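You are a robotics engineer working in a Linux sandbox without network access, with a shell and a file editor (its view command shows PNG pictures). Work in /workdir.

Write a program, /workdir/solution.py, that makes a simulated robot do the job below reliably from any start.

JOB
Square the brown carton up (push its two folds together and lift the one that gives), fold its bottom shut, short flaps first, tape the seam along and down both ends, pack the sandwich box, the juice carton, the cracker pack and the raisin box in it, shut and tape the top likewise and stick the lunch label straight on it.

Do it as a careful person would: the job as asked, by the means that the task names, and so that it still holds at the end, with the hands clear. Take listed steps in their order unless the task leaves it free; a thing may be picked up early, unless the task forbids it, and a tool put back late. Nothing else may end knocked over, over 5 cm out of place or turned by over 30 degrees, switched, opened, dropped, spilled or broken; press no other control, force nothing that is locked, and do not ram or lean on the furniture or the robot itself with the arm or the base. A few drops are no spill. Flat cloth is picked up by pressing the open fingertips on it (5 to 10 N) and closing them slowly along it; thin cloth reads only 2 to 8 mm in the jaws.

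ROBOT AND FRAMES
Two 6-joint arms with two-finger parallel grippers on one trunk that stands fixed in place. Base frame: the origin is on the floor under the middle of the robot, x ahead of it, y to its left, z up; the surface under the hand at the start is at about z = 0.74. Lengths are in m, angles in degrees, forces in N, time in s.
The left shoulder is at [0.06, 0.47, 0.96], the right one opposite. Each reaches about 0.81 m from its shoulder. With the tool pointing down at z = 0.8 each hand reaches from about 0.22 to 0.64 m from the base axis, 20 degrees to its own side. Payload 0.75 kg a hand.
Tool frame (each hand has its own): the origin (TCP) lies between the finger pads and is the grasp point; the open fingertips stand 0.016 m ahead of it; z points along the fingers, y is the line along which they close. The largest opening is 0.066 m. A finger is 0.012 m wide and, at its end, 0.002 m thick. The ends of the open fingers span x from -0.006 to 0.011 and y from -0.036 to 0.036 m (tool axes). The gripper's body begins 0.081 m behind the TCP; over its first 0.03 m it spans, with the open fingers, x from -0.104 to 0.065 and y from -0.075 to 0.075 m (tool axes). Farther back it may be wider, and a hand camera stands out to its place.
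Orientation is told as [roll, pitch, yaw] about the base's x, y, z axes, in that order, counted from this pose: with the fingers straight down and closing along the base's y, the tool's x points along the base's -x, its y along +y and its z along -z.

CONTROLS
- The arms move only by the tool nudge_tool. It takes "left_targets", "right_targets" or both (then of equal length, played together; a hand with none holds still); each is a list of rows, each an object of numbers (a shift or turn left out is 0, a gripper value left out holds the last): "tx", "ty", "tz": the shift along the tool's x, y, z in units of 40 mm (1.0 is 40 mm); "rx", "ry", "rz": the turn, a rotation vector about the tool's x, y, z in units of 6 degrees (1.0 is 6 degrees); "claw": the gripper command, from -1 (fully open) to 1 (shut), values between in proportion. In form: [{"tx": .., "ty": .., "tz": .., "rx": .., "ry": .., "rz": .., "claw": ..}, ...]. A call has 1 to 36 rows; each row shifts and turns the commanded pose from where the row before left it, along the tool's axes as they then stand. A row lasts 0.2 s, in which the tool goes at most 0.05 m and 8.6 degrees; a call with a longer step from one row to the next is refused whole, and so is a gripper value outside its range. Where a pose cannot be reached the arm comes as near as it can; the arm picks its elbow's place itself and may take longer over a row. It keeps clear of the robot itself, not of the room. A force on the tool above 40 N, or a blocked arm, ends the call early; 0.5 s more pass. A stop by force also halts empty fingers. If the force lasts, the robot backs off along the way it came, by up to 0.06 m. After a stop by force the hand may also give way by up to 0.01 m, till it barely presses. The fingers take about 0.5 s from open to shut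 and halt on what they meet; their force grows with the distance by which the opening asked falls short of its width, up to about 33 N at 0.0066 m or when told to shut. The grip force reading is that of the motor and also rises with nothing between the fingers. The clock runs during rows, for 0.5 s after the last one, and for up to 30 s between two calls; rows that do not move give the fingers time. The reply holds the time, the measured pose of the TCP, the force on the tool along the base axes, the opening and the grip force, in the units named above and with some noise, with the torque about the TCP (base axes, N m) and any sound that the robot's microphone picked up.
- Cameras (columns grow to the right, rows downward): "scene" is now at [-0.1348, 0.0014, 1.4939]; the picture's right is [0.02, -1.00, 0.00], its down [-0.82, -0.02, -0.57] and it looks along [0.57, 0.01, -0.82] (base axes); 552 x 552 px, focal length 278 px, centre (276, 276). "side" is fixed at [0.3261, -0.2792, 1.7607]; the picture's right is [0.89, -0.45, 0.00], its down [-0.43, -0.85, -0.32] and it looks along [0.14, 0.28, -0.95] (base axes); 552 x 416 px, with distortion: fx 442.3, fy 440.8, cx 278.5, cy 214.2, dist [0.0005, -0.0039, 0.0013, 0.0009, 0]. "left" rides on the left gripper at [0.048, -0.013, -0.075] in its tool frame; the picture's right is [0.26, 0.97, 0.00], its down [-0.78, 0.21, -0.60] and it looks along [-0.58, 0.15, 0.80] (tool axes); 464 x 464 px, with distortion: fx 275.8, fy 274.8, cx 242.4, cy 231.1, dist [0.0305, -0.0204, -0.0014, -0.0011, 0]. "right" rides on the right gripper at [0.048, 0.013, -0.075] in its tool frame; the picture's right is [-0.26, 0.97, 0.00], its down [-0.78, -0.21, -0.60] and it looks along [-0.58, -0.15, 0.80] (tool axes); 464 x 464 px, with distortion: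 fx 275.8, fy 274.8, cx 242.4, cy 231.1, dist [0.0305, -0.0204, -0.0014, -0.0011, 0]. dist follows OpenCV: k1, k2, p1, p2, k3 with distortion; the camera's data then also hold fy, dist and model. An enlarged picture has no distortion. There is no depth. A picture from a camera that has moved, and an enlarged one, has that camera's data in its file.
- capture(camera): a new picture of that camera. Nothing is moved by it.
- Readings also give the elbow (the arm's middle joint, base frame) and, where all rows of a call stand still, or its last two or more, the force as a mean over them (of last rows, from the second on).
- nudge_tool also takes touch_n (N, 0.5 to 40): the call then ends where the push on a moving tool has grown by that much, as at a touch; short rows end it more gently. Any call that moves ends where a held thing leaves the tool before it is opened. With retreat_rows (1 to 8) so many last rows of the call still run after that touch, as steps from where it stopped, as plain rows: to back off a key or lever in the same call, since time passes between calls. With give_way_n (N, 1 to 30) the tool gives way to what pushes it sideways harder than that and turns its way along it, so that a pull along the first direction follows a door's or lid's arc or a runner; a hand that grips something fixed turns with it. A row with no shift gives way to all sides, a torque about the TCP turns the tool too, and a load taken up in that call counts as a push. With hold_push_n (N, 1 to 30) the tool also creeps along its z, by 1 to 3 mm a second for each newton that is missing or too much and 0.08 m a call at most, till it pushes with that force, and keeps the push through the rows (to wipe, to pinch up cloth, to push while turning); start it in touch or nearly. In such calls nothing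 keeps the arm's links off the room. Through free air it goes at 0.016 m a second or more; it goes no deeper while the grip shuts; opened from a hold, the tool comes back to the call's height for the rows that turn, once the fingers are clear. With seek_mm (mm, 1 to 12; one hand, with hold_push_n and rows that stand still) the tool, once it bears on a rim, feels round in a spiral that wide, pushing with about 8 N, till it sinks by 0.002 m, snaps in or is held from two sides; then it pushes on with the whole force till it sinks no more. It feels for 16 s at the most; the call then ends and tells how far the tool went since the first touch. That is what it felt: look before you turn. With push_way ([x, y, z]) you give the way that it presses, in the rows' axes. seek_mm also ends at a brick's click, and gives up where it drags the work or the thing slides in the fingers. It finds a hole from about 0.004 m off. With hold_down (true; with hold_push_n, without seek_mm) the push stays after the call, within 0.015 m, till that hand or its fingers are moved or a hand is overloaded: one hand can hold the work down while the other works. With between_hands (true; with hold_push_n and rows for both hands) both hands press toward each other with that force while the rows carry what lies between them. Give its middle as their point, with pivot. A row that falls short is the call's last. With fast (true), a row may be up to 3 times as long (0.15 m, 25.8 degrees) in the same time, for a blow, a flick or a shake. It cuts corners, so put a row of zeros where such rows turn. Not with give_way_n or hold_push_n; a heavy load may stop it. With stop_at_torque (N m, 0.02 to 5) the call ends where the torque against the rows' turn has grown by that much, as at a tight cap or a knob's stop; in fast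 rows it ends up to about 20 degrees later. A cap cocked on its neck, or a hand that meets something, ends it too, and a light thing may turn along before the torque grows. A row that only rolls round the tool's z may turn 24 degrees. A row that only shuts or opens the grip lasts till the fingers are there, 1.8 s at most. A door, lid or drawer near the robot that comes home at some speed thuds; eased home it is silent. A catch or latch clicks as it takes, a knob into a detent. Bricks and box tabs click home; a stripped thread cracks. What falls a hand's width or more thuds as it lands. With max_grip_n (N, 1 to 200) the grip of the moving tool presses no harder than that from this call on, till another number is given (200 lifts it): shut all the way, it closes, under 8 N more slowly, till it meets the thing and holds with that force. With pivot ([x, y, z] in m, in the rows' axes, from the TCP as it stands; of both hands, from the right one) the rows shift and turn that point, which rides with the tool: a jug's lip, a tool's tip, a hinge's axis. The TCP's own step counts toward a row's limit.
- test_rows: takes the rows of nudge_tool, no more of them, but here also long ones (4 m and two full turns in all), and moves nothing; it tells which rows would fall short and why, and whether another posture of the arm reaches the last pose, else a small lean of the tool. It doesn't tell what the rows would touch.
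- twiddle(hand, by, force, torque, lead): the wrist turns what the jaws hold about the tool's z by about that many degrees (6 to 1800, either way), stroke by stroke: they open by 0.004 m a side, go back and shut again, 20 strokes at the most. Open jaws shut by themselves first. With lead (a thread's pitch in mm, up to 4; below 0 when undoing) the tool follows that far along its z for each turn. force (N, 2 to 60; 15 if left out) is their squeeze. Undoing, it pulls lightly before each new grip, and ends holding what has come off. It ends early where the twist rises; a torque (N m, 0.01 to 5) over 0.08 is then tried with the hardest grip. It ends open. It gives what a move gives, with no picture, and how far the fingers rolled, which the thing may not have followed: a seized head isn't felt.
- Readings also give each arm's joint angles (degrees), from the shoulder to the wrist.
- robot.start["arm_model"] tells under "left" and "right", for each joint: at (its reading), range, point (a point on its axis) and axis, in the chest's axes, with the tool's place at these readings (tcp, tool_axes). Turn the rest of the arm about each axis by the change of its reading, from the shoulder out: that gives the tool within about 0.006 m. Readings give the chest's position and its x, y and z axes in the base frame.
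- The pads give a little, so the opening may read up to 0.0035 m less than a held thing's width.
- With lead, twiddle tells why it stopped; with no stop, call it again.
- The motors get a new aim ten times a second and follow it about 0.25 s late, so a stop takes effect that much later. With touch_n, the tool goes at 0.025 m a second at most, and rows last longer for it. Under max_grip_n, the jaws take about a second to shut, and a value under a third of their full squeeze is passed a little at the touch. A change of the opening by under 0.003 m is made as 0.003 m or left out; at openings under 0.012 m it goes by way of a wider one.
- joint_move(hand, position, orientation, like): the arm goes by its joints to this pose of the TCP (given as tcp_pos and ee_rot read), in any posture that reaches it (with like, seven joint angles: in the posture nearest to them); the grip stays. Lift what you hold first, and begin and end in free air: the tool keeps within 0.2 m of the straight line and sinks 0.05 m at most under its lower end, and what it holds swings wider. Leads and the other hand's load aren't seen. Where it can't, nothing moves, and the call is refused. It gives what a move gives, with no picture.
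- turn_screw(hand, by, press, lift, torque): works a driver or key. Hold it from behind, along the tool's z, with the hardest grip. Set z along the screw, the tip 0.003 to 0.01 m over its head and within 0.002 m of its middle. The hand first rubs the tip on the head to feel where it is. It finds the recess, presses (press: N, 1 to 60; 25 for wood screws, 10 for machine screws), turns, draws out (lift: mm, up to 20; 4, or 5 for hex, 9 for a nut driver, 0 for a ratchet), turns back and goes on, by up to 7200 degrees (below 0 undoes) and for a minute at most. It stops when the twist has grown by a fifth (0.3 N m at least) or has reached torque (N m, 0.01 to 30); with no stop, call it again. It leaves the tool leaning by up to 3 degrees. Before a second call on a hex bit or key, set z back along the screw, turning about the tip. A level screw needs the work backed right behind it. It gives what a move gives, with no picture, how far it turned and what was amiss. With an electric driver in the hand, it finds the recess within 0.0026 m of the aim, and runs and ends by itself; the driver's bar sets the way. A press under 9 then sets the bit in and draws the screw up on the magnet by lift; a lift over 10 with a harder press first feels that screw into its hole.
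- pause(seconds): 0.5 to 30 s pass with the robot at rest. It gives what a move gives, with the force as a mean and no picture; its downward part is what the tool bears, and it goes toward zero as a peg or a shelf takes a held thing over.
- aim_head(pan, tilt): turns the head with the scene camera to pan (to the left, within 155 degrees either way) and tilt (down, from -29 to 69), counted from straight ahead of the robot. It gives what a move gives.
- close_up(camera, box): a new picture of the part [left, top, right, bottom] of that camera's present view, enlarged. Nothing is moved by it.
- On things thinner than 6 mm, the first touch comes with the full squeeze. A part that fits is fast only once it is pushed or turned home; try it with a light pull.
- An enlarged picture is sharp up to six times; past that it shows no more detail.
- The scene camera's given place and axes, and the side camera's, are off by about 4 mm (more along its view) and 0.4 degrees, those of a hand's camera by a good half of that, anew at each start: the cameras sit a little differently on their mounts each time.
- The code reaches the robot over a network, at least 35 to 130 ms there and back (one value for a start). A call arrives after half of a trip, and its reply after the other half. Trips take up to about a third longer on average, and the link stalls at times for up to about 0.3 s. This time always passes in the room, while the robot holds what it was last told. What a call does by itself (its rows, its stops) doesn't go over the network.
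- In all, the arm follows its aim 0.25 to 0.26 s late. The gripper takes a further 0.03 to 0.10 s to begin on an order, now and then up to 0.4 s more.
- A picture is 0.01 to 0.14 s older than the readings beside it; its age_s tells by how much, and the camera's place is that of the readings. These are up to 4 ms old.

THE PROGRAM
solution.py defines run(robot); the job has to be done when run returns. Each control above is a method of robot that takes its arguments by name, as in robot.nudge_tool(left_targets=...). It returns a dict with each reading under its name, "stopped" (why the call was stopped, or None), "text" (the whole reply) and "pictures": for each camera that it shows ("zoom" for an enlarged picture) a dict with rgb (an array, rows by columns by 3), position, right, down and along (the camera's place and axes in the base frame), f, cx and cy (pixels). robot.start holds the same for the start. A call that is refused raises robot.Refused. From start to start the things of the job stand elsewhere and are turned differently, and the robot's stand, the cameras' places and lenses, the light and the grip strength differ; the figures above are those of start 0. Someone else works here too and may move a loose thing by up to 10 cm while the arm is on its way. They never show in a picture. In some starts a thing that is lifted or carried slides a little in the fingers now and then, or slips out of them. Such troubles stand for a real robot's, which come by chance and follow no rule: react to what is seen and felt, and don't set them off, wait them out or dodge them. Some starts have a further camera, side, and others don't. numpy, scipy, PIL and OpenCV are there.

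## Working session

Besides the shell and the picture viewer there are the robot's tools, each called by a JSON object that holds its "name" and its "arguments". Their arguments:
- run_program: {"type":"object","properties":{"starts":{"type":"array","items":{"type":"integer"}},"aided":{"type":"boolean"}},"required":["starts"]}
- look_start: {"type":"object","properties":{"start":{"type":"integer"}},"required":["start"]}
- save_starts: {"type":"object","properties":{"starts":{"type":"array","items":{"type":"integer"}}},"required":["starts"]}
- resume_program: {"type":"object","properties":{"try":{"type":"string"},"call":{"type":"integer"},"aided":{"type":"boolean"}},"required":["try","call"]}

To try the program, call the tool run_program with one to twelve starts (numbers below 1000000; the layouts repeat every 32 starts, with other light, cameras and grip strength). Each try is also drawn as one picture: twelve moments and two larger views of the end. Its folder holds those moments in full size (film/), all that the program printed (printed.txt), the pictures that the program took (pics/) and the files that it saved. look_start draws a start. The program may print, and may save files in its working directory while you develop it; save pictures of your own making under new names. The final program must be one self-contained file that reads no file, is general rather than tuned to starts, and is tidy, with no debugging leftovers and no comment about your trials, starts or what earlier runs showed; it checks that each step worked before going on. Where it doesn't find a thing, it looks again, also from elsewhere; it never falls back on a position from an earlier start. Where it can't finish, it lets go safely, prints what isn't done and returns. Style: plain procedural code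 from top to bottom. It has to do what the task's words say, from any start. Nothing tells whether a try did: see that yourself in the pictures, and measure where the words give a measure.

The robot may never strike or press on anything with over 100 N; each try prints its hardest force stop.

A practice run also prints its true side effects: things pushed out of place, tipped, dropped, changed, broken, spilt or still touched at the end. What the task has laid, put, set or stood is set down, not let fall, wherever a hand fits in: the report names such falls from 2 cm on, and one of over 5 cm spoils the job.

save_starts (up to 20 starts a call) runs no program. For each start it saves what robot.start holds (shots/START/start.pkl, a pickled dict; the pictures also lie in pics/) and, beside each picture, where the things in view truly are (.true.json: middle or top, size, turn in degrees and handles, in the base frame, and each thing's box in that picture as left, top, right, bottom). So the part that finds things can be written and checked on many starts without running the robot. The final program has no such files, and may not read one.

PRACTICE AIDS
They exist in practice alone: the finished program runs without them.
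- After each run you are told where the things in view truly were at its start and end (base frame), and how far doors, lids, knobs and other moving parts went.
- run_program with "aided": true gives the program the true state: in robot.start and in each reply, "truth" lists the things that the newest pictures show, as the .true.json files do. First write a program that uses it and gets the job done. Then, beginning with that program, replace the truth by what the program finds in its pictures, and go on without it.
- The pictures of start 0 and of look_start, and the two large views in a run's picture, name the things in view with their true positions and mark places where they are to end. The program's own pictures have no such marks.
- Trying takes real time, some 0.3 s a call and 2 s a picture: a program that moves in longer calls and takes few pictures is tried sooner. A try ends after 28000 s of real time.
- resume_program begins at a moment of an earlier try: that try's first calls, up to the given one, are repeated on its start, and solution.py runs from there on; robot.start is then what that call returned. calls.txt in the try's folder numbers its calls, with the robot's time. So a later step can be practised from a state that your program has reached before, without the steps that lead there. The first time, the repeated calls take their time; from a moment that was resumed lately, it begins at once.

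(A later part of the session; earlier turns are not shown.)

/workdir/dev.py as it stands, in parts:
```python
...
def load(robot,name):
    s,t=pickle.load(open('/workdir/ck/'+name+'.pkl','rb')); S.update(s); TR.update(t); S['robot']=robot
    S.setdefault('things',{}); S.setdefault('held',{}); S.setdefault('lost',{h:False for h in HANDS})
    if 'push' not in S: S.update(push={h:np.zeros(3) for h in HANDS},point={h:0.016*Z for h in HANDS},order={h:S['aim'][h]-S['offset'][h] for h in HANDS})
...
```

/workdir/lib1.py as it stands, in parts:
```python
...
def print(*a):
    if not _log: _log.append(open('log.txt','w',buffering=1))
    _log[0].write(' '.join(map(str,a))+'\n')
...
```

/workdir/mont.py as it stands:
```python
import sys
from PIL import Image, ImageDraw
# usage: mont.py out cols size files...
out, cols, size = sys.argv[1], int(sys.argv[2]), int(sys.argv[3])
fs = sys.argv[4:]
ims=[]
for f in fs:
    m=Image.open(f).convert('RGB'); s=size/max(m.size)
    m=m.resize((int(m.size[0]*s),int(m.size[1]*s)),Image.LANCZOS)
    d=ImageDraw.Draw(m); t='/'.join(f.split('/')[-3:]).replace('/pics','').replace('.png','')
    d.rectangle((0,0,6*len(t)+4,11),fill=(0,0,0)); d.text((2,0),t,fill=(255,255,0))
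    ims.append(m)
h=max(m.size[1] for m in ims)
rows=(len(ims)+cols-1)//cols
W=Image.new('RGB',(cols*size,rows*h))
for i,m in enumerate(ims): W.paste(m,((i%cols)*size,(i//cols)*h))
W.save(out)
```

```bash
cd /workdir && cat src/50_shut.py dev.py exp_head.py mk.sh dry.py lg.sh zz.sh
```

```text
# ------------------------------------------------------- folding and taping

SHORT_RIM, LONG_RIM = 0.048, 0.051  # the flaps' hinges above the middle of the walls
END = 0.109  # the outside of a short wall, from the middle
ROLLER, ROLLER_RADIUS = vec(0.141, -0.047, 0), 0.012
GUN_GRASP = (vec(-0.05, -0.017, -0.01), np.diag([1.0, -1, -1]))


def on_short_flap(carton, hand, angle, gap=0.0055):
    """The shut fingertips on the outside of this hand's short flap, folded so far."""
    s, lean = -SIDE[hand], np.interp(angle, (0, 90, 145), (35, 27, 18))
    point = vec(-0.105 * s, 0.006, SHORT_RIM) + ry(s * angle) @ vec(-gap * s, 0, 0.06)
    return compose(carton, tip_at(point, axes(vec(s * sind(lean), 0.08, -cosd(lean)), x=-Y)))


def on_long_flap(carton, hand, angle):
    """The side of the shut fingers on the edge of this hand's long flap, folded so far."""
    s, lean = -SIDE[hand], np.interp(angle, (30, 70, 88), (91, 76, 66))
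    R = axes(vec(0, -s * sind(lean), -cosd(lean)), x=s * Z)
    edge = vec(-0.02 * s, 0.075 * s, LONG_RIM) + rx(s * angle) @ vec(0, 0.004 * s, 0.076)
    return compose(carton, (edge - R @ vec(-0.0096 * s, 0, 0.002), R))


def on_both_short_flaps(carton, height):
    return compose(carton, tip_at(vec(0, -0.015, LONG_RIM + height), axes(0.36 * Y - Z, x=Y - 0.17 * X)))


def across_seam(carton, along, across, height=0.0):
    """The left hand's shut fingers lying on the long flaps."""
    R = axes(vec(0, -sind(71), -cosd(71)), x=Z)
    return compose(carton, (vec(along, across, LONG_RIM + 0.003 + height) - R @ vec(-0.006, 0, 0.016), R))


def rolling(carton, held, along, height, lean):
    """The tool pose that has the gun's roller here, its handle leaning so far toward the near end."""
    R = ry(-lean) @ np.column_stack([-Z, X, -Y])
    return compose(carton, compose((vec(along, 0, 0.058 + height) - R @ ROLLER, R), inverse(held)))


def crease_short_flaps(carton, most):
    ways = {h: [on_short_flap(carton, h, a) for a in range(0, most + 1, 10)] for h in HANDS}
    for h in HANDS:
        approach(h, [on_short_flap(carton, h, 0, 0.035)] + ways[h], grip=0)
    move(*ways.values(), speed=0.07)
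    call("pause", seconds=13)
    move(*[[on_short_flap(carton, h, a, 0.012) for a in range(most - 10, 40, -15)] for h in HANDS], speed=0.08)
    move(*[shifted(aim_of(h), 0.05 * Z + 0.03 * SIDE[h] * carton[1][:, 0]) for h in HANDS])


def fold_long_flaps(carton):
    w = carton[1][:, 1]
    left, right = ([on_long_flap(carton, h, a) for a in range(0, 89, 8)] for h in HANDS)
    approach("left", [shifted(left[0], 0.03 * Z + 0.03 * w)] + left, grip=0)
    approach("right", [on_both_short_flaps(carton, z) for z in (0.1, 0)], grip=0.066)
    go("right", on_both_short_flaps(carton, 0.03))
    go("right", on_both_short_flaps(carton, -0.016), speed=0.04)
    go("left", shifted(left[0], 0.008 * Z), speed=0.06)
    go("left", left[:2], speed=0.04, push=-6 * Z - 1.5 * w)
    go("left", left[2:7], speed=0.05, push=-8 * Z)
    watch("48")
    go("right", [shifted(on_both_short_flaps(carton, z), -out * w) for z, out in ((0.04, 0.015), (0.11, 0.04))])
    go("left", left[7:], speed=0.04)
    approach("right", [shifted(right[0], 0.03 * Z - 0.03 * w)] + right, grip=0)
    go("right", shifted(right[0], 0.008 * Z), speed=0.06)
    go("right", right[:2], speed=0.04, push=-6 * Z + 1.5 * w)
    go("right", right[2:6], speed=0.05, push=-8 * Z)
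    watch("40")
    go("left", [on_long_flap(carton, "left", a) for a in (75, 60, 45)], speed=0.05, push=0 * Z)
    step("left", 0.04 * Z + 0.03 * w)
    go("right", right[6:], speed=0.04)
    call("pause", seconds=6)
    go("right", [on_long_flap(carton, "right", a) for a in (75, 60, 45)], speed=0.05, push=0 * Z)
    step("right", 0.04 * Z - 0.05 * w)


def press_long_flaps(carton):
    go("left", across_seam(carton, 0, -0.04, 0.06))
    go("left", across_seam(carton, 0, -0.032), speed=0.05, push=-10 * Z)
    go("left", across_seam(carton, 0, -0.032), push=-20 * Z, least=3)


def gun_arc(gun):
    """The hand's way from the gun lying flat to the gun hanging free, its nose staying on the table at first."""
    grasp, nose = compose(gun, GUN_GRASP), gun[1][:, 0]
    return [shifted(grasp, 0.22 * sind(a) * Z + 0.2 * (1 - cosd(a)) * nose) for a in range(0, 51, 10)] + [shifted(grasp, 0.24 * Z + 0.06 * nose)]


def take_gun(gun):
    way = gun_arc(gun)
    approach("right", [shifted(way[0], 0.08 * Z)] + way, grip=0.066)
    go("right", way[0], speed=0.06)
    jaws("right", 0, 5)
    S["load"]["right"] = (0.42, vec(0.06, 0, 0.04))
    go("right", way[1:], speed=0.07)


def lay_gun(gun):
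    way = gun_arc(gun)[::-1]
    approach("right", way)
    go("right", way[1:3], speed=0.07)
    S["load"]["right"] = (0.0, np.zeros(3))
    go("right", way[3:], speed=0.07)
    jaws("right", 0.05)
    step("right", 0.1 * Z)


def draw_tape(carton, held):
    u, w = carton[1][:, 0], carton[1][:, 1]
    out, r = END + ROLLER_RADIUS, ROLLER_RADIUS

    def at(along, height, lean):
        return rolling(carton, held, along, height, lean)

    S["point"]["right"] = placed(held, ROLLER)
    approach("right", [at(out + 0.02, 0.03, 3), at(out, -0.048, 0), at(0.05, r, 25), at(-END, r, 50), at(-out, -0.046, 63)])
    go("right", at(out + 0.02, -0.048, 0), speed=0.07)
    go("right", at(out, -0.048, 0), speed=0.03)
    go("right", at(out, -0.048, 0), push=-8 * u, least=3)
    watch("touch")
    go("right", [at(out, -0.02, 0), at(out, r + 0.003, 0)], speed=0.035)
    go("right", at(END - 0.008, r, 8), speed=0.02, push=-8 * Z - u, least=4)
    go("right", at(0.05, r, 25), speed=0.04)
    watch("top")
    go("left", across_seam(carton, 0, -0.032, 0.006), push=0 * Z, least=2)
    go("left", across_seam(carton, 0.02, 0.045, 0.03))
    go("left", across_seam(carton, 0.02, 0.045), speed=0.05)
    go("left", across_seam(carton, 0.02, 0.045), push=-15 * Z, least=3)
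    go("right", [at(0, r, 38), at(-END, r, 50)], speed=0.05)
    watch("edge")
    go("right", at(-out - 0.008, r - 0.002, 58), speed=0.03, push=-2 * Z)
    go("right", at(-out - 0.008, -0.008, 63), speed=0.03, push=0 * Z)
    go("right", at(-out, -0.008, 63), speed=0.02, push=10 * u, least=5)
    watch("wall")
    go("right", at(-out, -0.048, 63), speed=0.03)
    watch("down")
    go("right", at(-out - 0.01, -0.046, 60), speed=0.04, push=0 * Z)
    go("right", [at(-out - 0.07, 0, 35), at(-out - 0.07, 0.06, 20)], speed=0.06)
    S["point"]["right"] = 0.016 * Z
    go("left", across_seam(carton, 0.02, 0.045, 0.03), push=0 * Z)
    step("left", 0.05 * Z + 0.05 * w)


# ---- development helpers
import pickle, json, time, traceback, warnings
warnings.filterwarnings('ignore')
np.set_printoptions(precision=4, suppress=True, linewidth=200)
_log=[]; TR={}
def note(*a):
    if not _log: _log.append(open('log.txt','w',buffering=1))
    _log[0].write(f"[{S.get('n',0)}] "+' '.join(map(str,a))+'\n')
_call=call
def call(name,**k):
    S['n']=S.get('n',0)+1
    r=_call(name,**k); _truth(r)
    if r.get('stopped'): note('STOP',r['stopped'][:130] if 'as much as was asked' not in r['stopped'] else 'touch')
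    for line in r.get('text','').split('\n'):
        if 'out of reach' in line or 'sound' in line or 'heard' in line or 'microphone' in line: note(line[:150])
    if name in('nudge_tool','pause','joint_move'): S.setdefault('rec',[]).append((S['n'],dict(S['sent']),{k:v for k,v in r.items() if k not in('text','pictures','truth')}))
    return r
def _truth(r):
    t=r.get('truth')
    if t:
        for x in (t['things'] if isinstance(t,dict) else t): TR[x['name'].replace('brown carton ','')]=dict(x,n=S.get('n',0))
def st(*hs):
    for h in hs or HANDS:
        p,R=pose_of(h); a=aim_of(h)
        note(f" {h[0]} p{p.round(3)} d{((p-a[0])*1000).round(1)} a{norm(rotvec(R.T@a[1])):.1f} F{force_on(h)} w{width_of(h)} q{np.round(read_joints(h)).astype(int)}")
def tr(tag=''):
    c=TR.get('brown carton',{}); n=max(x['n'] for x in TR.values())
    s=' '.join(f"{''.join(w[0] for w in k.split())}={t['now']:.0f}" for k,t in sorted(TR.items()) if 'now' in t and t['n']>=n-1 and abs(t['now'])>0.9 and k not in('back wall',))
    note(f"{tag} c{c.get('centre')} y{c.get('yaw')} t{c.get('tilt')} {s}")
def look(P,half=0.25,tag='',full=True):
    if full: call('capture',camera='scene')
    c=head_picture(np.array(P,float),half)
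    if TR: tr(tag)
    return c
def save(name,**x):
    S.update(x); pickle.dump(({k:v for k,v in S.items() if k not in('robot','rec')},TR),open('/workdir/ck/'+name+'.pkl','wb')); note('CK',name)
def load(robot,name):
    s,t=pickle.load(open('/workdir/ck/'+name+'.pkl','rb')); S.update(s); TR.update(t); S['robot']=robot
    S.setdefault('things',{}); S.setdefault('held',{}); S.setdefault('lost',{h:False for h in HANDS})
    if 'push' not in S: S.update(push={h:np.zeros(3) for h in HANDS},point={h:0.016*Z for h in HANDS},order={h:S['aim'][h]-S['offset'][h] for h in HANDS})
def run(robot):
    try: main(robot)
    except Exception: note(traceback.format_exc()[-900:])
    pickle.dump(S.get('rec'),open('rec.pkl','wb'))
def peek_pose(hand,target,az,tilt,dist):
    way=heading(az,tilt); R=axes(way,x=-Z+0.01*way)@axes(vec(-0.5,-0.15*SIDE[hand],0.85),x=X).T
    return (target-dist*way-R@LENS,R)
al=44
HELD=(vec(0.046,-0.017,0.029),np.column_stack([vec(cosd(al),0,sind(al)),-Y,vec(sind(al),0,-cosd(al))]))
ROLLER=vec(0.141,-0.047,0)
def gun_tool(centre,d,n,p):
    h=d*cosd(p)+n*sind(p); y=n*cosd(p)-d*sind(p); R=np.column_stack([-h,y,np.cross(-h,y)])
    return compose((centre-R@ROLLER,R),inverse(HELD))
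def zoom(hand,P,r):
    c=raw_hand_picture(hand); cc=hand_camera(c,S['offset'][hand],S['mount'][hand]); half=int(np.clip(r*c['f']/norm(P-cc['position']),30,230))
    u,v=np.clip(project(cc,P),half,464-half).astype(int).tolist(); call('close_up',camera=hand,box=[u-half,v-half,u+half,v+half])
def audit(hand,poses,like=UPRIGHT,tag=''):
    qs=[]
    for p in poses:
        like=nearest_posture(hand,p,like); qs.append(like)
    qs=np.array(qs); note(tag,hand,'q0',qs[0].round(),'q1',qs[-1].round(),'minq5 %.0f'%np.abs(qs[:,4]).min(),'minq3 %.0f'%qs[:,2].min(),'jump %.0f'%(np.abs(np.diff(qs,axis=0)).max() if len(qs)>1 else 0))
def frame():
    c=TR['brown carton']; u=heading(c['yaw']); return vec(c['centre'][0],c['centre'][1],TABLE),u,np.cross(Z,u)

def clamp_pose(hand,c,u,half,rho,beta=9):
    s=-SIDE[hand]; r=turn(-u*rho)@Z; z=s*u*cosd(beta)-r*sind(beta)
    return tip_at(c-s*u*half,axes(z,x=-r))
def ready(way):
    for h in HANDS:
        q,sc=ease(h,way[h]); audit(h,way[h],q,round(sc)); travel(h,q)
def roll(c0,u0,c1,u1,half,r0,r1,grasp,top):
    def P(h,t,gap=0,z=None):
        c=c0+(c1-c0)*t; u=unit(u0+(u1-u0)*t); r=r0+(r1-r0)*t
        if z is not None: c[2]=z
        return clamp_pose(h,c+turn(-u*(r-r0))@grasp,u,half+gap,r)
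    way={h:[P(h,t,0,top) for t in np.linspace(0,1,10)] for h in HANDS}
    ready({h:[shifted(P(h,0,0.025),0.12*Z),P(h,0,0.02)]+way[h] for h in HANDS})
    move(*[P(h,0,0.015) for h in HANDS],grip={h:0.066 for h in HANDS})
    move(*[P(h,0) for h in HANDS],speed=0.04); move(*[P(h,0) for h in HANDS],push={'left':10*u0,'right':-10*u0},least=3); look(c0,0.26,'clamped',False)
    move(*[way[h] for h in HANDS],speed=0.08,push={'left':10*u1,'right':-10*u1}); st(); look(c0,0.26,'rolled',False)
    move(*[P(h,1) for h in HANDS],speed=0.05); look(c0,0.26,'down',False)
    move(*[P(h,1,0.02) for h in HANDS],push={h:0*Z for h in HANDS},speed=0.06)
    move(*[shifted(P(h,1,0.04),0.15*Z) for h in HANDS])



def ready1(h,way,**k):
    q,sc=ease(h,way); audit(h,way,q,round(sc)); travel(h,q,**k)
def box():
    a,b=TR['brown carton'],TR['back wall']; u=heading(a['yaw']); w=np.cross(Z,u); c=(vec(*a['centre'])+b['centre'])/2; c[2]=TABLE+0.177; return c,u,w
def edge_pose(c,w,a,up,back=0.014):
    t=np.interp(a,(30,70,88),(91,76,66)); R=axes(-w*sind(t)-Z*cosd(t),x=up*Z)
    p=c+0.075*w+0.076*(Z*cosd(a)-w*sind(a))+0.004*(w*cosd(a)+Z*sind(a))
    return p-R@vec(-up*(0.006+0.257*back),0,0.016-back),R
def ruler(c,u,a,b,z=0.0):
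    w=np.cross(Z,u); R=axes(-w*sind(73)-Z*cosd(73),x=Z)
    return c+a*u+b*w+(0.003+z)*Z-R@vec(-0.006,0,0.016),R
def held_now():
    g=TR['red tape gun']; p,R=pose_of('right'); t=g['tilt']; Rg=rz(g['yaw'])@ry(t)
    return compose(inverse((p,R)),(vec(*g['centre']),Rg))
def fr(p,u,n): return (np.array(p,float),np.column_stack([u,np.cross(n,u),n]))
def carton_way(a,b,lift,reach=(-0.0545,0.1275),count=9):
    corners=slab(vec(-0.109,-0.079,reach[0]),0.218*X,0.158*Y,(reach[1]-reach[0])*Z); out=[]
    for t in np.linspace(0,1,count):
        p,R=blend(a,b,t); out.append((vec(p[0],p[1],TABLE-(corners@R[2]).min()+lift*sind(180*t)**0.5 if 0<t<1 else TABLE-(corners@R[2]).min()),R))
    return out
def upright():
    a,b=TR['brown carton'],TR['back wall']; u=heading(wrap(a['yaw']-80,180)+80); c=(vec(*a['centre'])+b['centre'])/2; c[2]=TABLE; return fr(c,u,Z)
PACKS={'sandwich box':(0.05,0,20,8,17,0.02,0.008),'juice carton':(-0.05,0,22,8,17,0.018,0.008),'cracker pack':(0,-0.009,13,15,0,0.016,0.008),'raisin box':(0,-0.018,5,12,0,0.015,0.036)}
def pack(name,C):
    u0,w0,lp,tilt,sg,end,base=PACKS[name]; t=TR[name]; l,b,h=t['size']
    grasp=tip_at(vec(0,end-l/2,h/2-0.014),axes(-Z*cosd(lp)-Y*sind(lp),x=Y))
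    opts=[]
    for k in (90,-90):
        g=compose((vec(*t['centre']),rz(t['yaw']+k)),grasp); q,sc=ease('left',[shifted(g,0.06*Z),g]); opts.append((sc+(min(q[2],70) if q is not None else 0),k,g))
    sc,k,g=max(opts,key=lambda o:o[0])
    ready1('left',[shifted(g,0.06*Z),g],grip=min(b+0.02,0.066)); st('left'); overlay('left',t); go('left',g,speed=0.07); st('left'); wd=jaws('left',0,4); step('left',0.03*Z,speed=0.05); step('left',0.2*Z); look(g[0]+0.1*Z,0.2,name,False); t=TR[name]; note(wd,width_of('left'),t['centre'],t['tilt'],force_on('left'))
    def held(u,s,z,ti=tilt):
        Rp=ry(-np.sign(u0)*s)@rx(-ti); low=((CORNERS-0.5)*(b,l,h)@Rp[2]).min()
        return compose(C,compose((vec(u,w0,base-low+z),Rp),grasp))
    way=[held(u0/2,sg/2,0.198-base),held(u0/2,sg/2,0.1),held(u0*0.9,sg,0.04),held(u0,sg,0.012),held(u0,sg,0.0)]
    ready1('left',way); go('left',way[1:3],speed=0.08); look(C[0]+0.1*Z,0.2,'in',False); go('left',way[3:],speed=0.04); st('left'); look(C[0]+0.1*Z,0.2,'down',False); t=TR[name]; note(compose(inverse(C),(vec(*t['centre']),DOWN))[0],t['tilt'])
    jaws('left',b+0.008,3); go('left',[shifted(way[3],0.01*Z),way[2],way[1],shifted(way[1],0.06*Z)],speed=0.08)
    park('left'); look(C[0]+0.1*Z,0.2,'out'); t=TR[name]; note(compose(inverse(C),(vec(*t['centre']),DOWN))[0],t['tilt'],t['yaw'])
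def put(F,reach=(-0.0545,0.1275)): S['things']['carton']=(compose(F,(sum(reach)/2*Z,np.eye(3))),vec(0.109,0.079,(reach[1]-reach[0])/2))
def overlay(hand,t):
    c=hand_picture(hand); im=c['rgb'].copy()
    for p in project(c,placed((vec(*t['centre']),rz(t['yaw'])),(CORNERS-0.5)*t['size'])): cv2.circle(im,tuple(int(v) for v in p),2,(0,255,0),-1)
    cv2.imwrite('ov_%03d.png'%S['n'],im[...,::-1])
def carton_now(tag='',psi=-60):
    look(vec(0.36,-0.03,0.84),0.22,tag); a=TR['brown carton']; i=TR['inside']; u=heading(wrap(i['yaw']-psi,180)+psi)
    return fr((i['top'][0],i['top'][1],a['centre'][2]),u,Z)
def watch(tag):
    look(vec(0.36,-0.05,0.84),0.2,tag,False); note('  F',force_on('left'),force_on('right'),width_of('right'))
def carton_now(tag='',psi=-60):
    look(vec(0.36,-0.03,0.84),0.22,tag); a=TR['brown carton']; u=heading(wrap(a['yaw']-psi,180)+psi); w=np.cross(Z,u)
    return fr(min([vec(*a['centre'])+s*0.077*w for s in(1,-1)],key=lambda p:norm(p[:2]-(0.36,-0.03))),u,Z)
#!/bin/bash
cd /workdir; cat src/[0-8]*.py dev.py ${1:-exp.py} > solution.py; python3 dry.py 2>&1 | tail -${2:-8} | cut -c1-200
import os,sys
exec(open('/workdir/solution.py').read())
os.chdir('/tmp')
save=lambda name,**x: S.update(x)
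class Fake:
    class Refused(Exception): pass
    def __getattr__(s,name):
        def f(**k):
            r=dict(S['reading']); r.update(stopped=None,text='',truth=None)
            for h in HANDS:
                q=S['aim'][h]-S['offset'][h]; p,R=forward(h,q)
                r[h+'_joint angles']=np.insert(q,2,0); r[h+'_tcp_pos']=p; r[h+'_ee_rot']=Rotation.from_matrix(R@DOWN).as_euler('xyz',degrees=True)
            v=dict(S['view']); r['pictures']={c:v for c in('scene','zoom','left','right')}
            return r
        return f
_load=load
def load(robot,name):
    _load(robot,name); TR.setdefault('red tape gun',dict(centre=[0.33,-0.36,0.769],yaw=-88,n=0))
run(Fake())
t=open('/tmp/log.txt').read()
print(t[t.find('Traceback'):] if 'Traceback' in t or 'File "' in t else 'dry ok')
if len(sys.argv)>1: print(t)
d=$(ls -d /workdir/runs/* | tail -1); cut -c1-${1:-220} $d/log.txt
#!/bin/bash
# zz.sh cols size sel : montage of the newest run's non-start pictures; sel = sed range on the list
d=$(ls -d runs/* | tail -1); rm -f v/a.png
fs=$(ls $d/pics/*.png | grep -v -e 000_ | grep -E "${4:-zoom|left|right}" | sed -n "${3:-1,\$}p")
python3 mont.py v/a.png ${1:-3} ${2:-450} $fs
```

```bash
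cd /workdir && ls runs | tr '\n' ' '; for r in 025 027 028 034; do echo "=== $r"; d=$(ls -d runs/${r}_*); sed -n '/^# ---- development helpers/,$p' $d/solution.py | awk '/^def main|^def ori|^def K|^def L/{f=1} f' | head -70; done
```

```text
002_start0 003_start0 004_start0 005_start7 006_start7 007_start12 007_start13 007_start8 008_start13 009_start13 010_start13 011_start13 012_start13 013_start13 014_start13 015_start13 016_start13 017_start13 018_start13 019_start13 020_start13 021_start13 022_start13 023_start13 024_start13 025_start13 026_start13 027_start13 028_start13 029_start13 030_start13 031_start13 032_start13 033_start13 034_start13 035_start13 036_start13 037_start13 038_start13 039_start13 040_start13 041_start13 042_start13 043_start13 044_start13 045_start13 046_start13 047_start13 048_start13 049_start13 050_start13 051_start13 052_start13 === 025
def main(robot):
    load(robot,'b')
    move(shifted(aim_of('left'),0.1*Z),shifted(aim_of('right'),0.1*Z))
    look(vec(0.41,0,0.78),0.28); O,u,w=frame(); O=O+0.003*Y; B=O+0.105*u+0.004*Z; A=O-0.105*u+0.002*Z
    def ori(t,fw=0.15): return axes(unit(-Z*cosd(t)+u*sind(t)+fw*X),x=-w)
    TIP=vec(0.002,-0.033,0.016); S['point']['right']=TIP
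    def sl(a): return np.interp(a,(32,80),(0,0.1))*u
    def L(a,off=0): return tip_at(A+sl(a)+off+np.interp(a,(14,32,60),(0,0.005,0.01))*Z,ori(np.interp(a,(15,50,88),(20,22,43))))
    def K(a): return B+sl(a)+0.15*(cosd(a)*u+sind(a)*Z)
    def R(p,t=-24): return (p-ori(t)@TIP,ori(t))
    swing('left',L(0,-0.015*u+0.08*Z),UPRIGHT); swing('right',R(K(2)+0.015*u+0.08*Z),UPRIGHT)
    move(L(0,-0.015*u),R(K(2)+0.015*u),grip={'left':0,'right':0.066},speed=0.08)
    move(L(0),R(K(2)),speed=0.03)
    mid=O+0.07*Z+0.08*u
    def both(Ls,Rs,f,tag,down=0,**k): move(Ls,Rs,push={'left':f*u,'right':-f*u-down*Z},**k); st(); look(mid,0.26,tag,False)
    both([L(0)],[R(K(2))],22,'sq',least=8,rest=3)
    both([L(0)]*2,[R(K(a)) for a in (6,14)],22,14,speed=0.03,rest=2)
    an=(20,26,32); both([L(a) for a in an],[R(K(a)) for a in an],6,32,down=3,speed=0.06)
    save('c32')
    for an in((42,52,62),(72,80,88)): both([L(a) for a in an],[R(K(a)) for a in an],2,an[-1],down=4,speed=0.06)
    go('right',[R(K(88),t) for t in (-17,-10,-3)],push=-1.5*u-6*Z)
    S['point']['right']=0.016*Z; go('right',R(K(88),-3),push=-1.5*u-10*Z,least=2); st('right')
    go('left',L(88,-0.03*u+0.01*Z),push=0*Z); step('left',0.12*Z-0.03*u); look(mid,0.26,'alone',False); save('c')
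    go('right',[R(K(a),-3) for a in (95,103,110)],push=-1*u-6*Z,speed=0.05); st('right'); look(mid,0.26,110,False)
    for top in (120,135,145):
        P=K(110); P[2]=K(top)[2]
        go('right',R(P,-3),push=-3*Z,speed=0.05); st('right'); look(mid,0.26,top,False)
        P=K(100); P[2]=K(90)[2]+0.02
        go('right',R(P,-3),push=0*Z,speed=0.05); look(mid,0.26,'free',False)
        call('pause',seconds=5); look(mid,0.26,'later',False); save('c%d'%top)
        if TR['left wall']['now']>87 or TR['left wall']['now']<60: break
=== 027
def main(robot):
    load(robot,'c32'); O,u,w=vec(0.408,0.088,TABLE),-Y,X; B=O+0.105*u+0.004*Z; A=O-0.105*u+0.002*Z
    def ori(t,fw=0.15): return axes(unit(-Z*cosd(t)+u*sind(t)+fw*X),x=-w)
    TIP=vec(0.002,-0.033,0.016)
    def sl(a): return np.interp(a,(32,80),(0,0.13))*u
    def L(a,off=0): return tip_at(A+sl(a)+off+np.interp(a,(14,32,60),(0,0.005,0.01))*Z,ori(np.interp(a,(15,50,88),(20,22,43))))
    def K(a): return B+sl(a)+0.15*(cosd(a)*u+sind(a)*Z)
    def R(p,t=-24): return (p-ori(t)@TIP,ori(t))
    mid=O+0.07*Z+0.1*u
    an=(42,52,62,72,80,88); move([L(a) for a in an],[R(K(a)) for a in an],push={'left':2*u,'right':-2*u-4*Z},speed=0.06); look(mid,0.26,88,False)
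    go('right',R(K(88),-18),push=-1.5*u-9*Z,least=3)
    go('left',L(88,-0.02*u+0.01*Z),push=0*Z); step('left',0.15*Z-0.05*u); park('left'); look(mid,0.26,'alone',False); save('c')
    go('right',[R(K(a),-18) for a in np.linspace(88,148,8)[1:]],push=-1*u-4*Z,speed=0.07); st('right'); look(mid,0.26,148,False)
    go('right',[R(K(a),-18) for a in np.linspace(148,88,8)[1:]],push=-4*Z,speed=0.07); st('right'); look(mid,0.26,'back',False)
    step('right',0.02*Z,push=0*Z); look(mid,0.26,'free',False); S['point']['right']=0.016*Z
    step('right',0.06*Z+0.08*u); call('pause',seconds=5); look(mid,0.26,'free',False); save('d')
=== 028
def main(robot):
    load(robot,'c'); O,u,w=vec(0.408,0.088,TABLE),-Y,X; B=O+0.235*u+0.004*Z; mid=O+0.07*Z+0.1*u
    def ori(t,fw=0.15): return axes(unit(-Z*cosd(t)+u*sind(t)+fw*X),x=-w)
    TIP=vec(0.002,-0.033,0.016)
    def K(a): return B+0.15*(cosd(a)*u+sind(a)*Z)
    def R(p,t=-24): return (p-ori(t)@TIP,ori(t))
    go('right',[R(K(a),-18) for a in np.linspace(88,134,7)[1:]],push=-1*u-5*Z,speed=0.07); call('pause',seconds=20); st('right'); look(mid,0.26,135,False)
    go('right',[R(K(a),-18) for a in np.linspace(134,88,7)[1:]],push=-4*Z,speed=0.07); look(mid,0.26,'back',False)
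    step('right',0.02*Z,push=0*Z); look(mid,0.26,'free',False); S['point']['right']=0.016*Z
    step('right',0.06*Z+0.08*u); call('pause',seconds=5); look(mid,0.26,'free',False); save('d')
    O,u,w=frame(); th=TR['left wall']['now']; c0=O+0.078*Z+0.075*cosd(th)*u; c1=vec(0.41,-0.01,TABLE+0.128)
    roll(c0,u,c1,-Y,-40,50,TABLE+0.16)
    u=-Y; w=X; c=c1; rim=TABLE+0.174
    def F(h,phi,off=0.0055):
        s=-SIDE[h]; d=s*u*sind(phi)+Z*cosd(phi); n=-s*u*cosd(phi)+Z*sind(phi); t=np.interp(phi,(0,90,135),(35,27,22))
        return tip_at(vec(c[0]+0.012,c[1],rim)-s*u*0.105+0.06*d+off*n,ori(s*t,0.12))
    for h in HANDS: step(h,0.1*Z,grip=0); swing(h,F(h,0,0.04),UPRIGHT); audit(h,[F(h,a) for a in range(0,141,10)])
    look(c,0.26,'stand'); save('e')
    for top in (90,140):
        an=np.arange(0,top+1,10); move(*[[F(h,a) for a in an] for h in HANDS],speed=0.07); st(); look(c,0.26,top,False)
        an=np.arange(top,-1,-10); move(*[[F(h,a,0.012) for a in an] for h in HANDS],speed=0.07); call('pause',seconds=3); look(c,0.26,'free',False)
    save('f')
=== 034
def main(robot):
    load(robot,'d'); O,u,w=frame(); c0=O+0.079*Z; c1=vec(0.37,-0.01,TABLE+0.1275)
    roll(c0,u,c1,-Y,0.109,-45,45,vec(-0.012,0,0.025),TABLE+0.165)
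    u=-Y; w=X; c=c1; rim=TABLE+0.174
    def ori(t,fw=0.15): return axes(unit(-Z*cosd(t)+u*sind(t)+fw*X),x=-w)
    def F(h,phi,off=0.0055):
        s=-SIDE[h]; d=s*u*sind(phi)+Z*cosd(phi); n=-s*u*cosd(phi)+Z*sind(phi); t=np.interp(phi,(0,90,135),(35,27,22))
        return tip_at(vec(c[0]+0.012,c[1],rim)-s*u*0.105+0.06*d+off*n,ori(s*t,0.12))
    for h in HANDS: travel(h,F(h,0,0.04),UPRIGHT,arch=0.03,grip=0)
    st(); look(c1,0.26,'stands'); save('e')
    for top,hold in ((90,0),(130,0),(130,15)):
        an=np.arange(0,top+1,10); move(*[[F(h,a) for a in an] for h in HANDS],speed=0.07); st(); look(c,0.26,top,False)
        if hold: call('pause',seconds=hold)
        an=np.arange(top,-1,-10); move(*[[F(h,a,0.012) for a in an] for h in HANDS],speed=0.07); call('pause',seconds=3); look(c,0.26,'free',False)
    save('f')
```

```bash
cd /workdir && for r in 036 045 047 048 052; do echo "=== $r"; d=$(ls -d runs/${r}_*); sed -n '/^def main/,$p' $d/solution.py | cut -c1-420| head -45; done
```

```text
=== 036
def main(robot):
    load(robot,'e'); u=-Y; w=X; c=vec(0.366,-0.009,0); rim=TABLE+0.174
    def ori(t,fw=0.15): return axes(unit(-Z*cosd(t)+u*sind(t)+fw*X),x=-w)
    def F(h,phi,off=0.0055):
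        s=-SIDE[h]; d=s*u*sind(phi)+Z*cosd(phi); n=-s*u*cosd(phi)+Z*sind(phi); t=np.interp(phi,(0,90,145),(35,27,18))
        return tip_at(vec(c[0]+0.006,c[1],rim)-s*u*0.105+0.06*d+off*n,ori(s*t,0.08))
    move(*[F(h,0,0.04) for h in HANDS],grip={h:0 for h in HANDS},least=4)
    move(*[[F(h,a) for a in range(0,51,10)] for h in HANDS],speed=0.07)
    for hold in (0,15,30,60):
        move(*[[F(h,a) for a in range(60,141,10)] for h in HANDS],speed=0.07); t=time.time()
        for k in range(hold//15): call('pause',seconds=15)
        if hold<20: st()
        look(c+0.9*Z,0.2,(hold,round(time.time()-t,1),S['reading']['clock']),False)
        move(*[[F(h,a,0.008) for a in range(130,49,-10)] for h in HANDS],speed=0.07); look(c+0.9*Z,0.2,'free',False)
    call('pause',seconds=20); look(c+0.9*Z,0.2,'later',False)
    move(*[[F(h,a,0.02) for a in (30,0)] for h in HANDS]); save('f')
=== 045
def main(robot):
    global HELD
    load(robot,'n'); HELD=S['HELD']; S['load']['right']=(0.42,vec(0.06,0,0.04))
    c,u,w=box(); c[2]=0.924; L=0.109; r=0.012; top=c-0.007*Z
    def G(a,b,lean): return gun_tool(c+a*u+b*Z,-u,Z,90-lean)
    def where(tag):
        p=compose(compose(pose_of('right'),HELD),(ROLLER,np.eye(3)))[0]-c; note(tag,'roller',(vec(p@u,p@w,p[2])*1000).round(),force_on('right'),width_of('right'))
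    go('right',G(-L-r-0.01,-0.05,52),push=0*u,speed=0.04); where(0)
    for k in range(1,6):
        go('right',G(-L-r-0.01-0.016*k,-0.05+0.012*k,52-7*k),speed=0.05); where(k)
    go('right',G(-L-r-0.09,0.06,17))
    go('left',ruler(top,u,0.02,0.045,0.03),push=0*Z); step('left',0.05*Z+0.05*w); call('capture',camera='left')
    T=compose(S['G'],(vec(-0.05,-0.017,-0.010),np.diag([1.,-1,-1]))); e=S['G'][1][:,0]
    way=[shifted(T,0.24*Z+0.06*e)]+[shifted(T,0.22*sind(a)*Z+0.2*(1-cosd(a))*e) for a in (50,40,30,20,10,0)]
    ready1('right',way); look(vec(0.36,-0.3,0.85),0.25,'over'); note(TR['red tape gun'])
    go('right',way[1:3],speed=0.07); S['load']['right']=(0.15,vec(0.06,0,0.04)); go('right',way[3:6],speed=0.07); S['load']['right']=(0,0*Z); go('right',way[6],speed=0.04); st('right')
    look(vec(0.36,-0.3,0.8),0.25,'laid',False); note(TR['red tape gun'])
    jaws('right',0.05,4); step('right',0.12*Z); look(vec(0.36,-0.3,0.8),0.25,'free',False); note(TR['red tape gun'])
    save('o')
    c,u,w=box(); c0=vec(c[0],c[1],TABLE+0.0905); c1=vec(0.40,0.0,TABLE+0.109)
    roll(c0,-w,c1,-heading(80),0.079,-45,45,vec(0,0,0.035),TABLE+0.155)
    look(c1,0.25,'lying'); save('p')
=== 047
def main(robot):
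    load(robot,'p')
    A=fr((0.4345,-0.003,0.849),Z,heading(172)); B=fr((0.36,0.0,0.7945),heading(75),Z); put(A)
    park('right')
    ga=30; grasp=tip_at(vec(0,0.077,0.1275-0.035),axes(-Z*cosd(ga)-X*sind(ga),x=-X))
    way=[compose(f,grasp) for f in carton_way(A,B,0.012)]
    ready1('left',[compose(way[0],(-0.06*Z,np.eye(3)))]+way,grip=0.05); go('left',way[0],speed=0.07); jaws('left',0,4); look(A[0],0.25,'pinch',False)
    go('left',way[1:5],speed=0.08,spin=25); look(A[0],0.25,'half',False); go('left',way[5:],speed=0.08,spin=25); st('left'); look(A[0],0.25,'down',False); jaws('left',0.03); step('left',0.07*Z); put(B)
    park('left'); look(B[0],0.25,'upright'); save('q')
    if type(robot).__name__=='Fake': TR['brown carton'].update(yaw=75,centre=vec(0.36,0,0.8)); TR['back wall'].update(centre=vec(0.36,0,0.8))
    for name in PACKS: pack(name,upright())
    save('r')
=== 048
def main(robot):
    load(robot,'r'); fake=type(robot).__name__=='Fake'
    C=carton_now('start'); put(C)
    crease_short_flaps(C,130); C=carton_now('creased'); park('left'); save('s')
    B=fr((0.355,-0.05,C[0][2]),heading(-28),Z)
    grasp=tip_at(vec(0,-0.077,0.096),axes(-Z-0.2*X,x=X))
    way=[compose(f,grasp) for f in carton_way(C,B,0)]
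    ready1('right',[shifted(way[0],0.05*Z)]+way,grip=0.04); go('right',way[0],speed=0.07); jaws('right',0,4)
    go('right',way,spin=25); st('right'); watch('yawing'); jaws('right',0.03); step('right',0.06*Z); C=carton_now('yawed'); note(C[0]); save('t')
    if fake: C=B
    if norm(rotvec(C[1].T@B[1]))>8: return
    put(C); fold_long_flaps(C); watch('roof'); press_long_flaps(C); watch('ruler'); put(C,(-0.0545,0.0545)); park('right'); save('u')
    look(vec(0.36,-0.36,0.77),0.2); g=TR['red tape gun']; G=(vec(*g['centre']),rz(g['yaw']))
    take_gun(G); look(vec(0.36,-0.3,0.9),0.25); held=S['HELD'] if fake else held_now(); note(held[0],TR['red tape gun']['tilt']); save('v',HELD=held,G=G)
    S['held']['right']=placed(held,(CORNERS-0.5)*(0.307,0.125,0.058))
    draw_tape(C,held); lay_gun(G); del S['held']['right']; park(*HANDS); look(C[0],0.16,'end'); save('w')
=== 052
def main(robot):
    load(robot,'v'); held=S['HELD']; G=S['G']; C=carton_now()
    S['held']['right']=placed(held,(CORNERS-0.5)*(0.307,0.125,0.058))
    draw_tape(C,held); lay_gun(G); del S['held']['right']; park(*HANDS,grip=0.066); look(C[0],0.16,'end'); save('w')
    t=TR['lunch label']; Lb=(vec(*t['centre']),rz(t['yaw']+90)); ga=33
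    grasp=tip_at(vec(-0.057+0.011,0,0),axes(X*cosd(ga)-Z*sind(ga),x=Y)); g=compose(Lb,grasp); a=Lb[1][:,0]
    def see(tag): look(Lb[0],0.1,tag,False); note(TR['lunch label'],force_on('right'),width_of('right')); call('capture',camera='right')
    ready1('right',[shifted(g,0.04*Z-0.04*a),g],grip=0.036); go('right',shifted(g,-0.025*a)); go('right',g,speed=0.04); see('open'); save('x')
    jaws('right',0,4); see('shut')
    step('right',0.02*Z,speed=0.03); see('up'); step('right',0.03*Z-0.01*a,speed=0.03); see('up'); step('right',0.06*Z-0.03*a,speed=0.05); see('up'); save('y')
```

```bash
cd /workdir && python3 - <<'E'
import json,glob
t=json.load(open(glob.glob('shots/13/pics/*scene.true.json')[0]))
for x in (t['things'] if isinstance(t,dict) else t): print(json.dumps(x)[:330])
E
ls shots/13/pics; ls runs/052_start13 runs/052_start13/pics | tr '\n' ' '; cat runs/052_start13/log.txt | tail -22 | cut -c1-300
```

```text
{"name": "brown carton", "centre": [0.434, 0.088, 0.742], "size": [0.21, 0.101, 0.004], "yaw": -79.0, "tilt": 0, "foot_top_z": [0.74, 0.743]}
{"name": "sandwich box", "centre": [0.519, 0.501, 0.764], "size": [0.125, 0.052, 0.04], "yaw": 3.0, "tilt": 0, "foot_top_z": [0.744, 0.784], "box": [185, 248, 207, 274]}
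{"name": "brown carton inside", "top": [0.391, 0.079, 0.818], "size": [0.198, 0.138], "yaw": -79.0}
{"name": "juice carton", "centre": [0.524, 0.423, 0.763], "size": [0.118, 0.047, 0.038], "yaw": 3.0, "tilt": 0, "foot_top_z": [0.744, 0.782], "box": [203, 250, 222, 275]}
{"name": "cracker pack", "centre": [0.527, 0.35, 0.758], "size": [0.1, 0.045, 0.028], "yaw": 3.0, "tilt": 0, "foot_top_z": [0.744, 0.772], "box": [220, 255, 236, 275]}
{"name": "raisin box", "centre": [0.531, 0.28, 0.755], "size": [0.062, 0.042, 0.022], "yaw": 3.0, "tilt": 0, "foot_top_z": [0.744, 0.766], "box": [237, 260, 249, 273]}
{"name": "lunch label", "centre": [0.506, -0.289, 0.815], "size": [0.076, 0.114, 0.0], "yaw": -84.0, "tilt": 0, "foot_top_z": [0.814, 0.816], "box": [365, 267, 390, 290]}
{"name": "brown carton back bottom flap", "centre": [0.375, -0.076, 0.751], "handles": [[0.352, -0.115, 0.751]], "moves": "turns", "axis": [0.18, -0.98, 0.0], "pivot": [0.412, -0.069, 0.751], "now": 0.0, "shut_open": [90.0, 0.0], "box": [294, 298, 348, 315]}
{"name": "brown carton back wall", "centre": [0.462, -0.06, 0.751], "moves": "turns", "axis": [-0.98, -0.18, 0.0], "pivot": [0.481, -0.163, 0.749], "now": 178.0, "shut_open": [90.0, 0.0], "box": [292, 279, 345, 299]}
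{"name": "brown carton front bottom flap", "centre": [0.347, 0.071, 0.742], "handles": [[0.312, 0.099, 0.742]], "moves": "turns", "axis": [-0.18, 0.98, 0.0], "pivot": [0.385, 0.078, 0.742], "now": 0.0, "shut_open": [90.0, 0.0], "box": [256, 300, 309, 317]}
{"name": "brown carton left bottom flap", "centre": [0.345, 0.102, 0.748], "handles": [[0.32, 0.073, 0.749]], "moves": "turns", "axis": [0.18, -0.98, 0.03], "pivot": [0.383, 0.109, 0.748], "now": 0.0, "shut_open": [90.0, 0.0], "box": [256, 298, 293, 316]}
{"name": "brown carton left wall", "centre": [0.429, 0.117, 0.748], "moves": "turns", "axis": [-0.98, -0.18, 0.0], "pivot": [0.443, 0.043, 0.749], "now": 2.0, "shut_open": [90.0, 0.0], "box": [256, 280, 293, 300]}
{"name": "brown carton back top flap", "centre": [0.549, -0.043, 0.751], "handles": [[0.579, -0.038, 0.751]], "moves": "turns", "axis": [-0.18, 0.98, 0.0], "pivot": [0.512, -0.05, 0.751], "now": 0.0, "shut_open": [90.0, 0.0], "box": [291, 266, 339, 280]}
{"name": "brown carton front top flap", "centre": [0.522, 0.104, 0.742], "handles": [[0.551, 0.109, 0.742]], "moves": "turns", "axis": [0.18, -0.98, 0.0], "pivot": [0.484, 0.097, 0.742], "now": 0.0, "shut_open": [90.0, 0.0]}
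{"name": "brown carton left top flap", "centre": [0.512, 0.133, 0.748], "handles": [[0.542, 0.138, 0.748]], "moves": "turns", "axis": [-0.18, 0.98, -0.03], "pivot": [0.475, 0.126, 0.748], "now": 0.0, "shut_open": [90.0, 0.0], "box": [258, 267, 291, 281]}
{"name": "lunch tray", "centre": [0.525, 0.393, 0.745], "size": [0.17, 0.3, 0.01], "yaw": 3.0, "tilt": 0, "foot_top_z": [0.74, 0.75], "box": [183, 251, 255, 283]}
000_left.json
000_left.png
000_left.true.json
000_right.json
000_right.png
000_right.true.json
000_scene.json
000_scene.png
000_scene.true.json
000_side.json
000_side.png
000_side.true.json
runs/052_start13: calls.txt film film.png log.txt pics printed.txt rec.pkl solution.py  runs/052_start13/pics: 474_zoom.json 474_zoom.png 475_scene.json 475_scene.png 476_zoom.json 476_zoom.png 481_zoom.json 481_zoom.png 485_zoom.json 485_zoom.png 491_zoom.json 491_zoom.png 495_zoom.json 495_zoom.png 497_zoom.json 497_zoom.png 510_scene.json 510_scene.png 511_zoom.json 511_zoom.png 517_zoom.json 517_zoom.png 518_right.json 518_right.png 520_zoom.json 520_zoom.png 521_right.json 521_right.png 523_zoom.json 523_zoom.png 524_right.json 524_right.png 526_zoom.json 526_zoom.png 527_right.json 527_right.png 529_zoom.json 529_zoom.png 530_right.json 530_right.png [427] heard: rip
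[428] wall c[0.391, 0.018, 0.792] y-29.0 t90 btf=90 fbf=90 ftf=90 lbf=90 ltf=90 rbf=90 rtf=90 rw=90
[428]   F [ 3.  -3.2 15.8] [-10.1  15.6  -5.7] 0.0221
[429] heard: rip, snap, rip
[430] down c[0.391, 0.018, 0.792] y-29.0 t90 btf=90 fbf=90 ftf=90 lbf=90 ltf=90 rbf=90 rtf=90 rw=90
[430]   F [ 2.9 -2.4 15.3] [-7.4  4.3  0.8] 0.0221
[432] heard: snap
[443] end c[0.391, 0.018, 0.792] y-29.0 t90 btf=90
[443] CK w
[443] 22 right q0 [ 40.  10. 145.  50. -38.  68.] q1 [ 36.  22. 138.  39. -41.  75.] minq5 38 minq3 138 jump 12
[449] open c[0.391, 0.018, 0.792] y-29.0 t90 bbf=90 btf=90 ftf=90 rbf=90 rtf=90 rw=90
[449] {'name': 'lunch label', 'centre': [0.506, -0.289, 0.815], 'size': [0.076, 0.114, 0.0], 'yaw': -84.0, 'tilt': 0, 'foot_top_z': [0.814, 0.816], 'n': 449} [-6.  -3.   4.2] 0.0356
[450] CK x
[452] shut c[0.391, 0.018, 0.792] y-29.0 t90 bbf=90 btf=90 fbf=90 ftf=90 rbf=90 rtf=90
[452] {'name': 'lunch label', 'centre': [0.509, -0.289, 0.824], 'size': [0.076, 0.114, 0.0], 'yaw': -85.0, 'tilt': 0, 'foot_top_z': [0.815, 0.833], 'n': 452} [-14.3  -6.8  18.7] 0.0007
[455] up c[0.391, 0.018, 0.792] y-29.0 t90 bbf=90 btf=90 fbf=90 ftf=90 rbf=90 rtf=90
[455] {'name': 'lunch label', 'centre': [0.506, -0.291, 0.83], 'size': [0.076, 0.114, 0.0], 'yaw': -85.0, 'tilt': 14, 'foot_top_z': [0.815, 0.846], 'n': 455} [ 5.5  4.7 -7.8] 0.0003
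[458] up c[0.391, 0.018, 0.792] y-29.0 t90 bbf=90 btf=90 fbf=90 ftf=90 rbf=90 rtf=90
[458] {'name': 'lunch label', 'centre': [0.491, -0.294, 0.845], 'size': [0.076, 0.114, 0.0], 'yaw': -85.0, 'tilt': 33, 'foot_top_z': [0.815, 0.875], 'n': 458} [ 5.5  4.1 -7. ] 0.0003
[461] up c[0.391, 0.018, 0.792] y-29.0 t90 bbf=90 btf=90 fbf=90 ftf=90 ltf=90 rbf=90 rtf=90
[461] {'name': 'lunch label', 'centre': [0.454, -0.298, 0.896], 'size': [0.076, 0.114, 0.0], 'yaw': -85.0, 'tilt': 45, 'foot_top_z': [0.858, 0.934], 'n': 461} [ 6.3  5.1 -3.6] 0.0003
[462] CK y
```

```bash
cd /workdir && python3 mont.py v/a.png 3 480 runs/052_start13/pics/511_zoom.png runs/052_start13/pics/517_zoom.png runs/052_start13/pics/518_right.png runs/052_start13/pics/529_zoom.png runs/052_start13/pics/530_right.png start0/pics/000_scene.png
```

```text
(no output)
```

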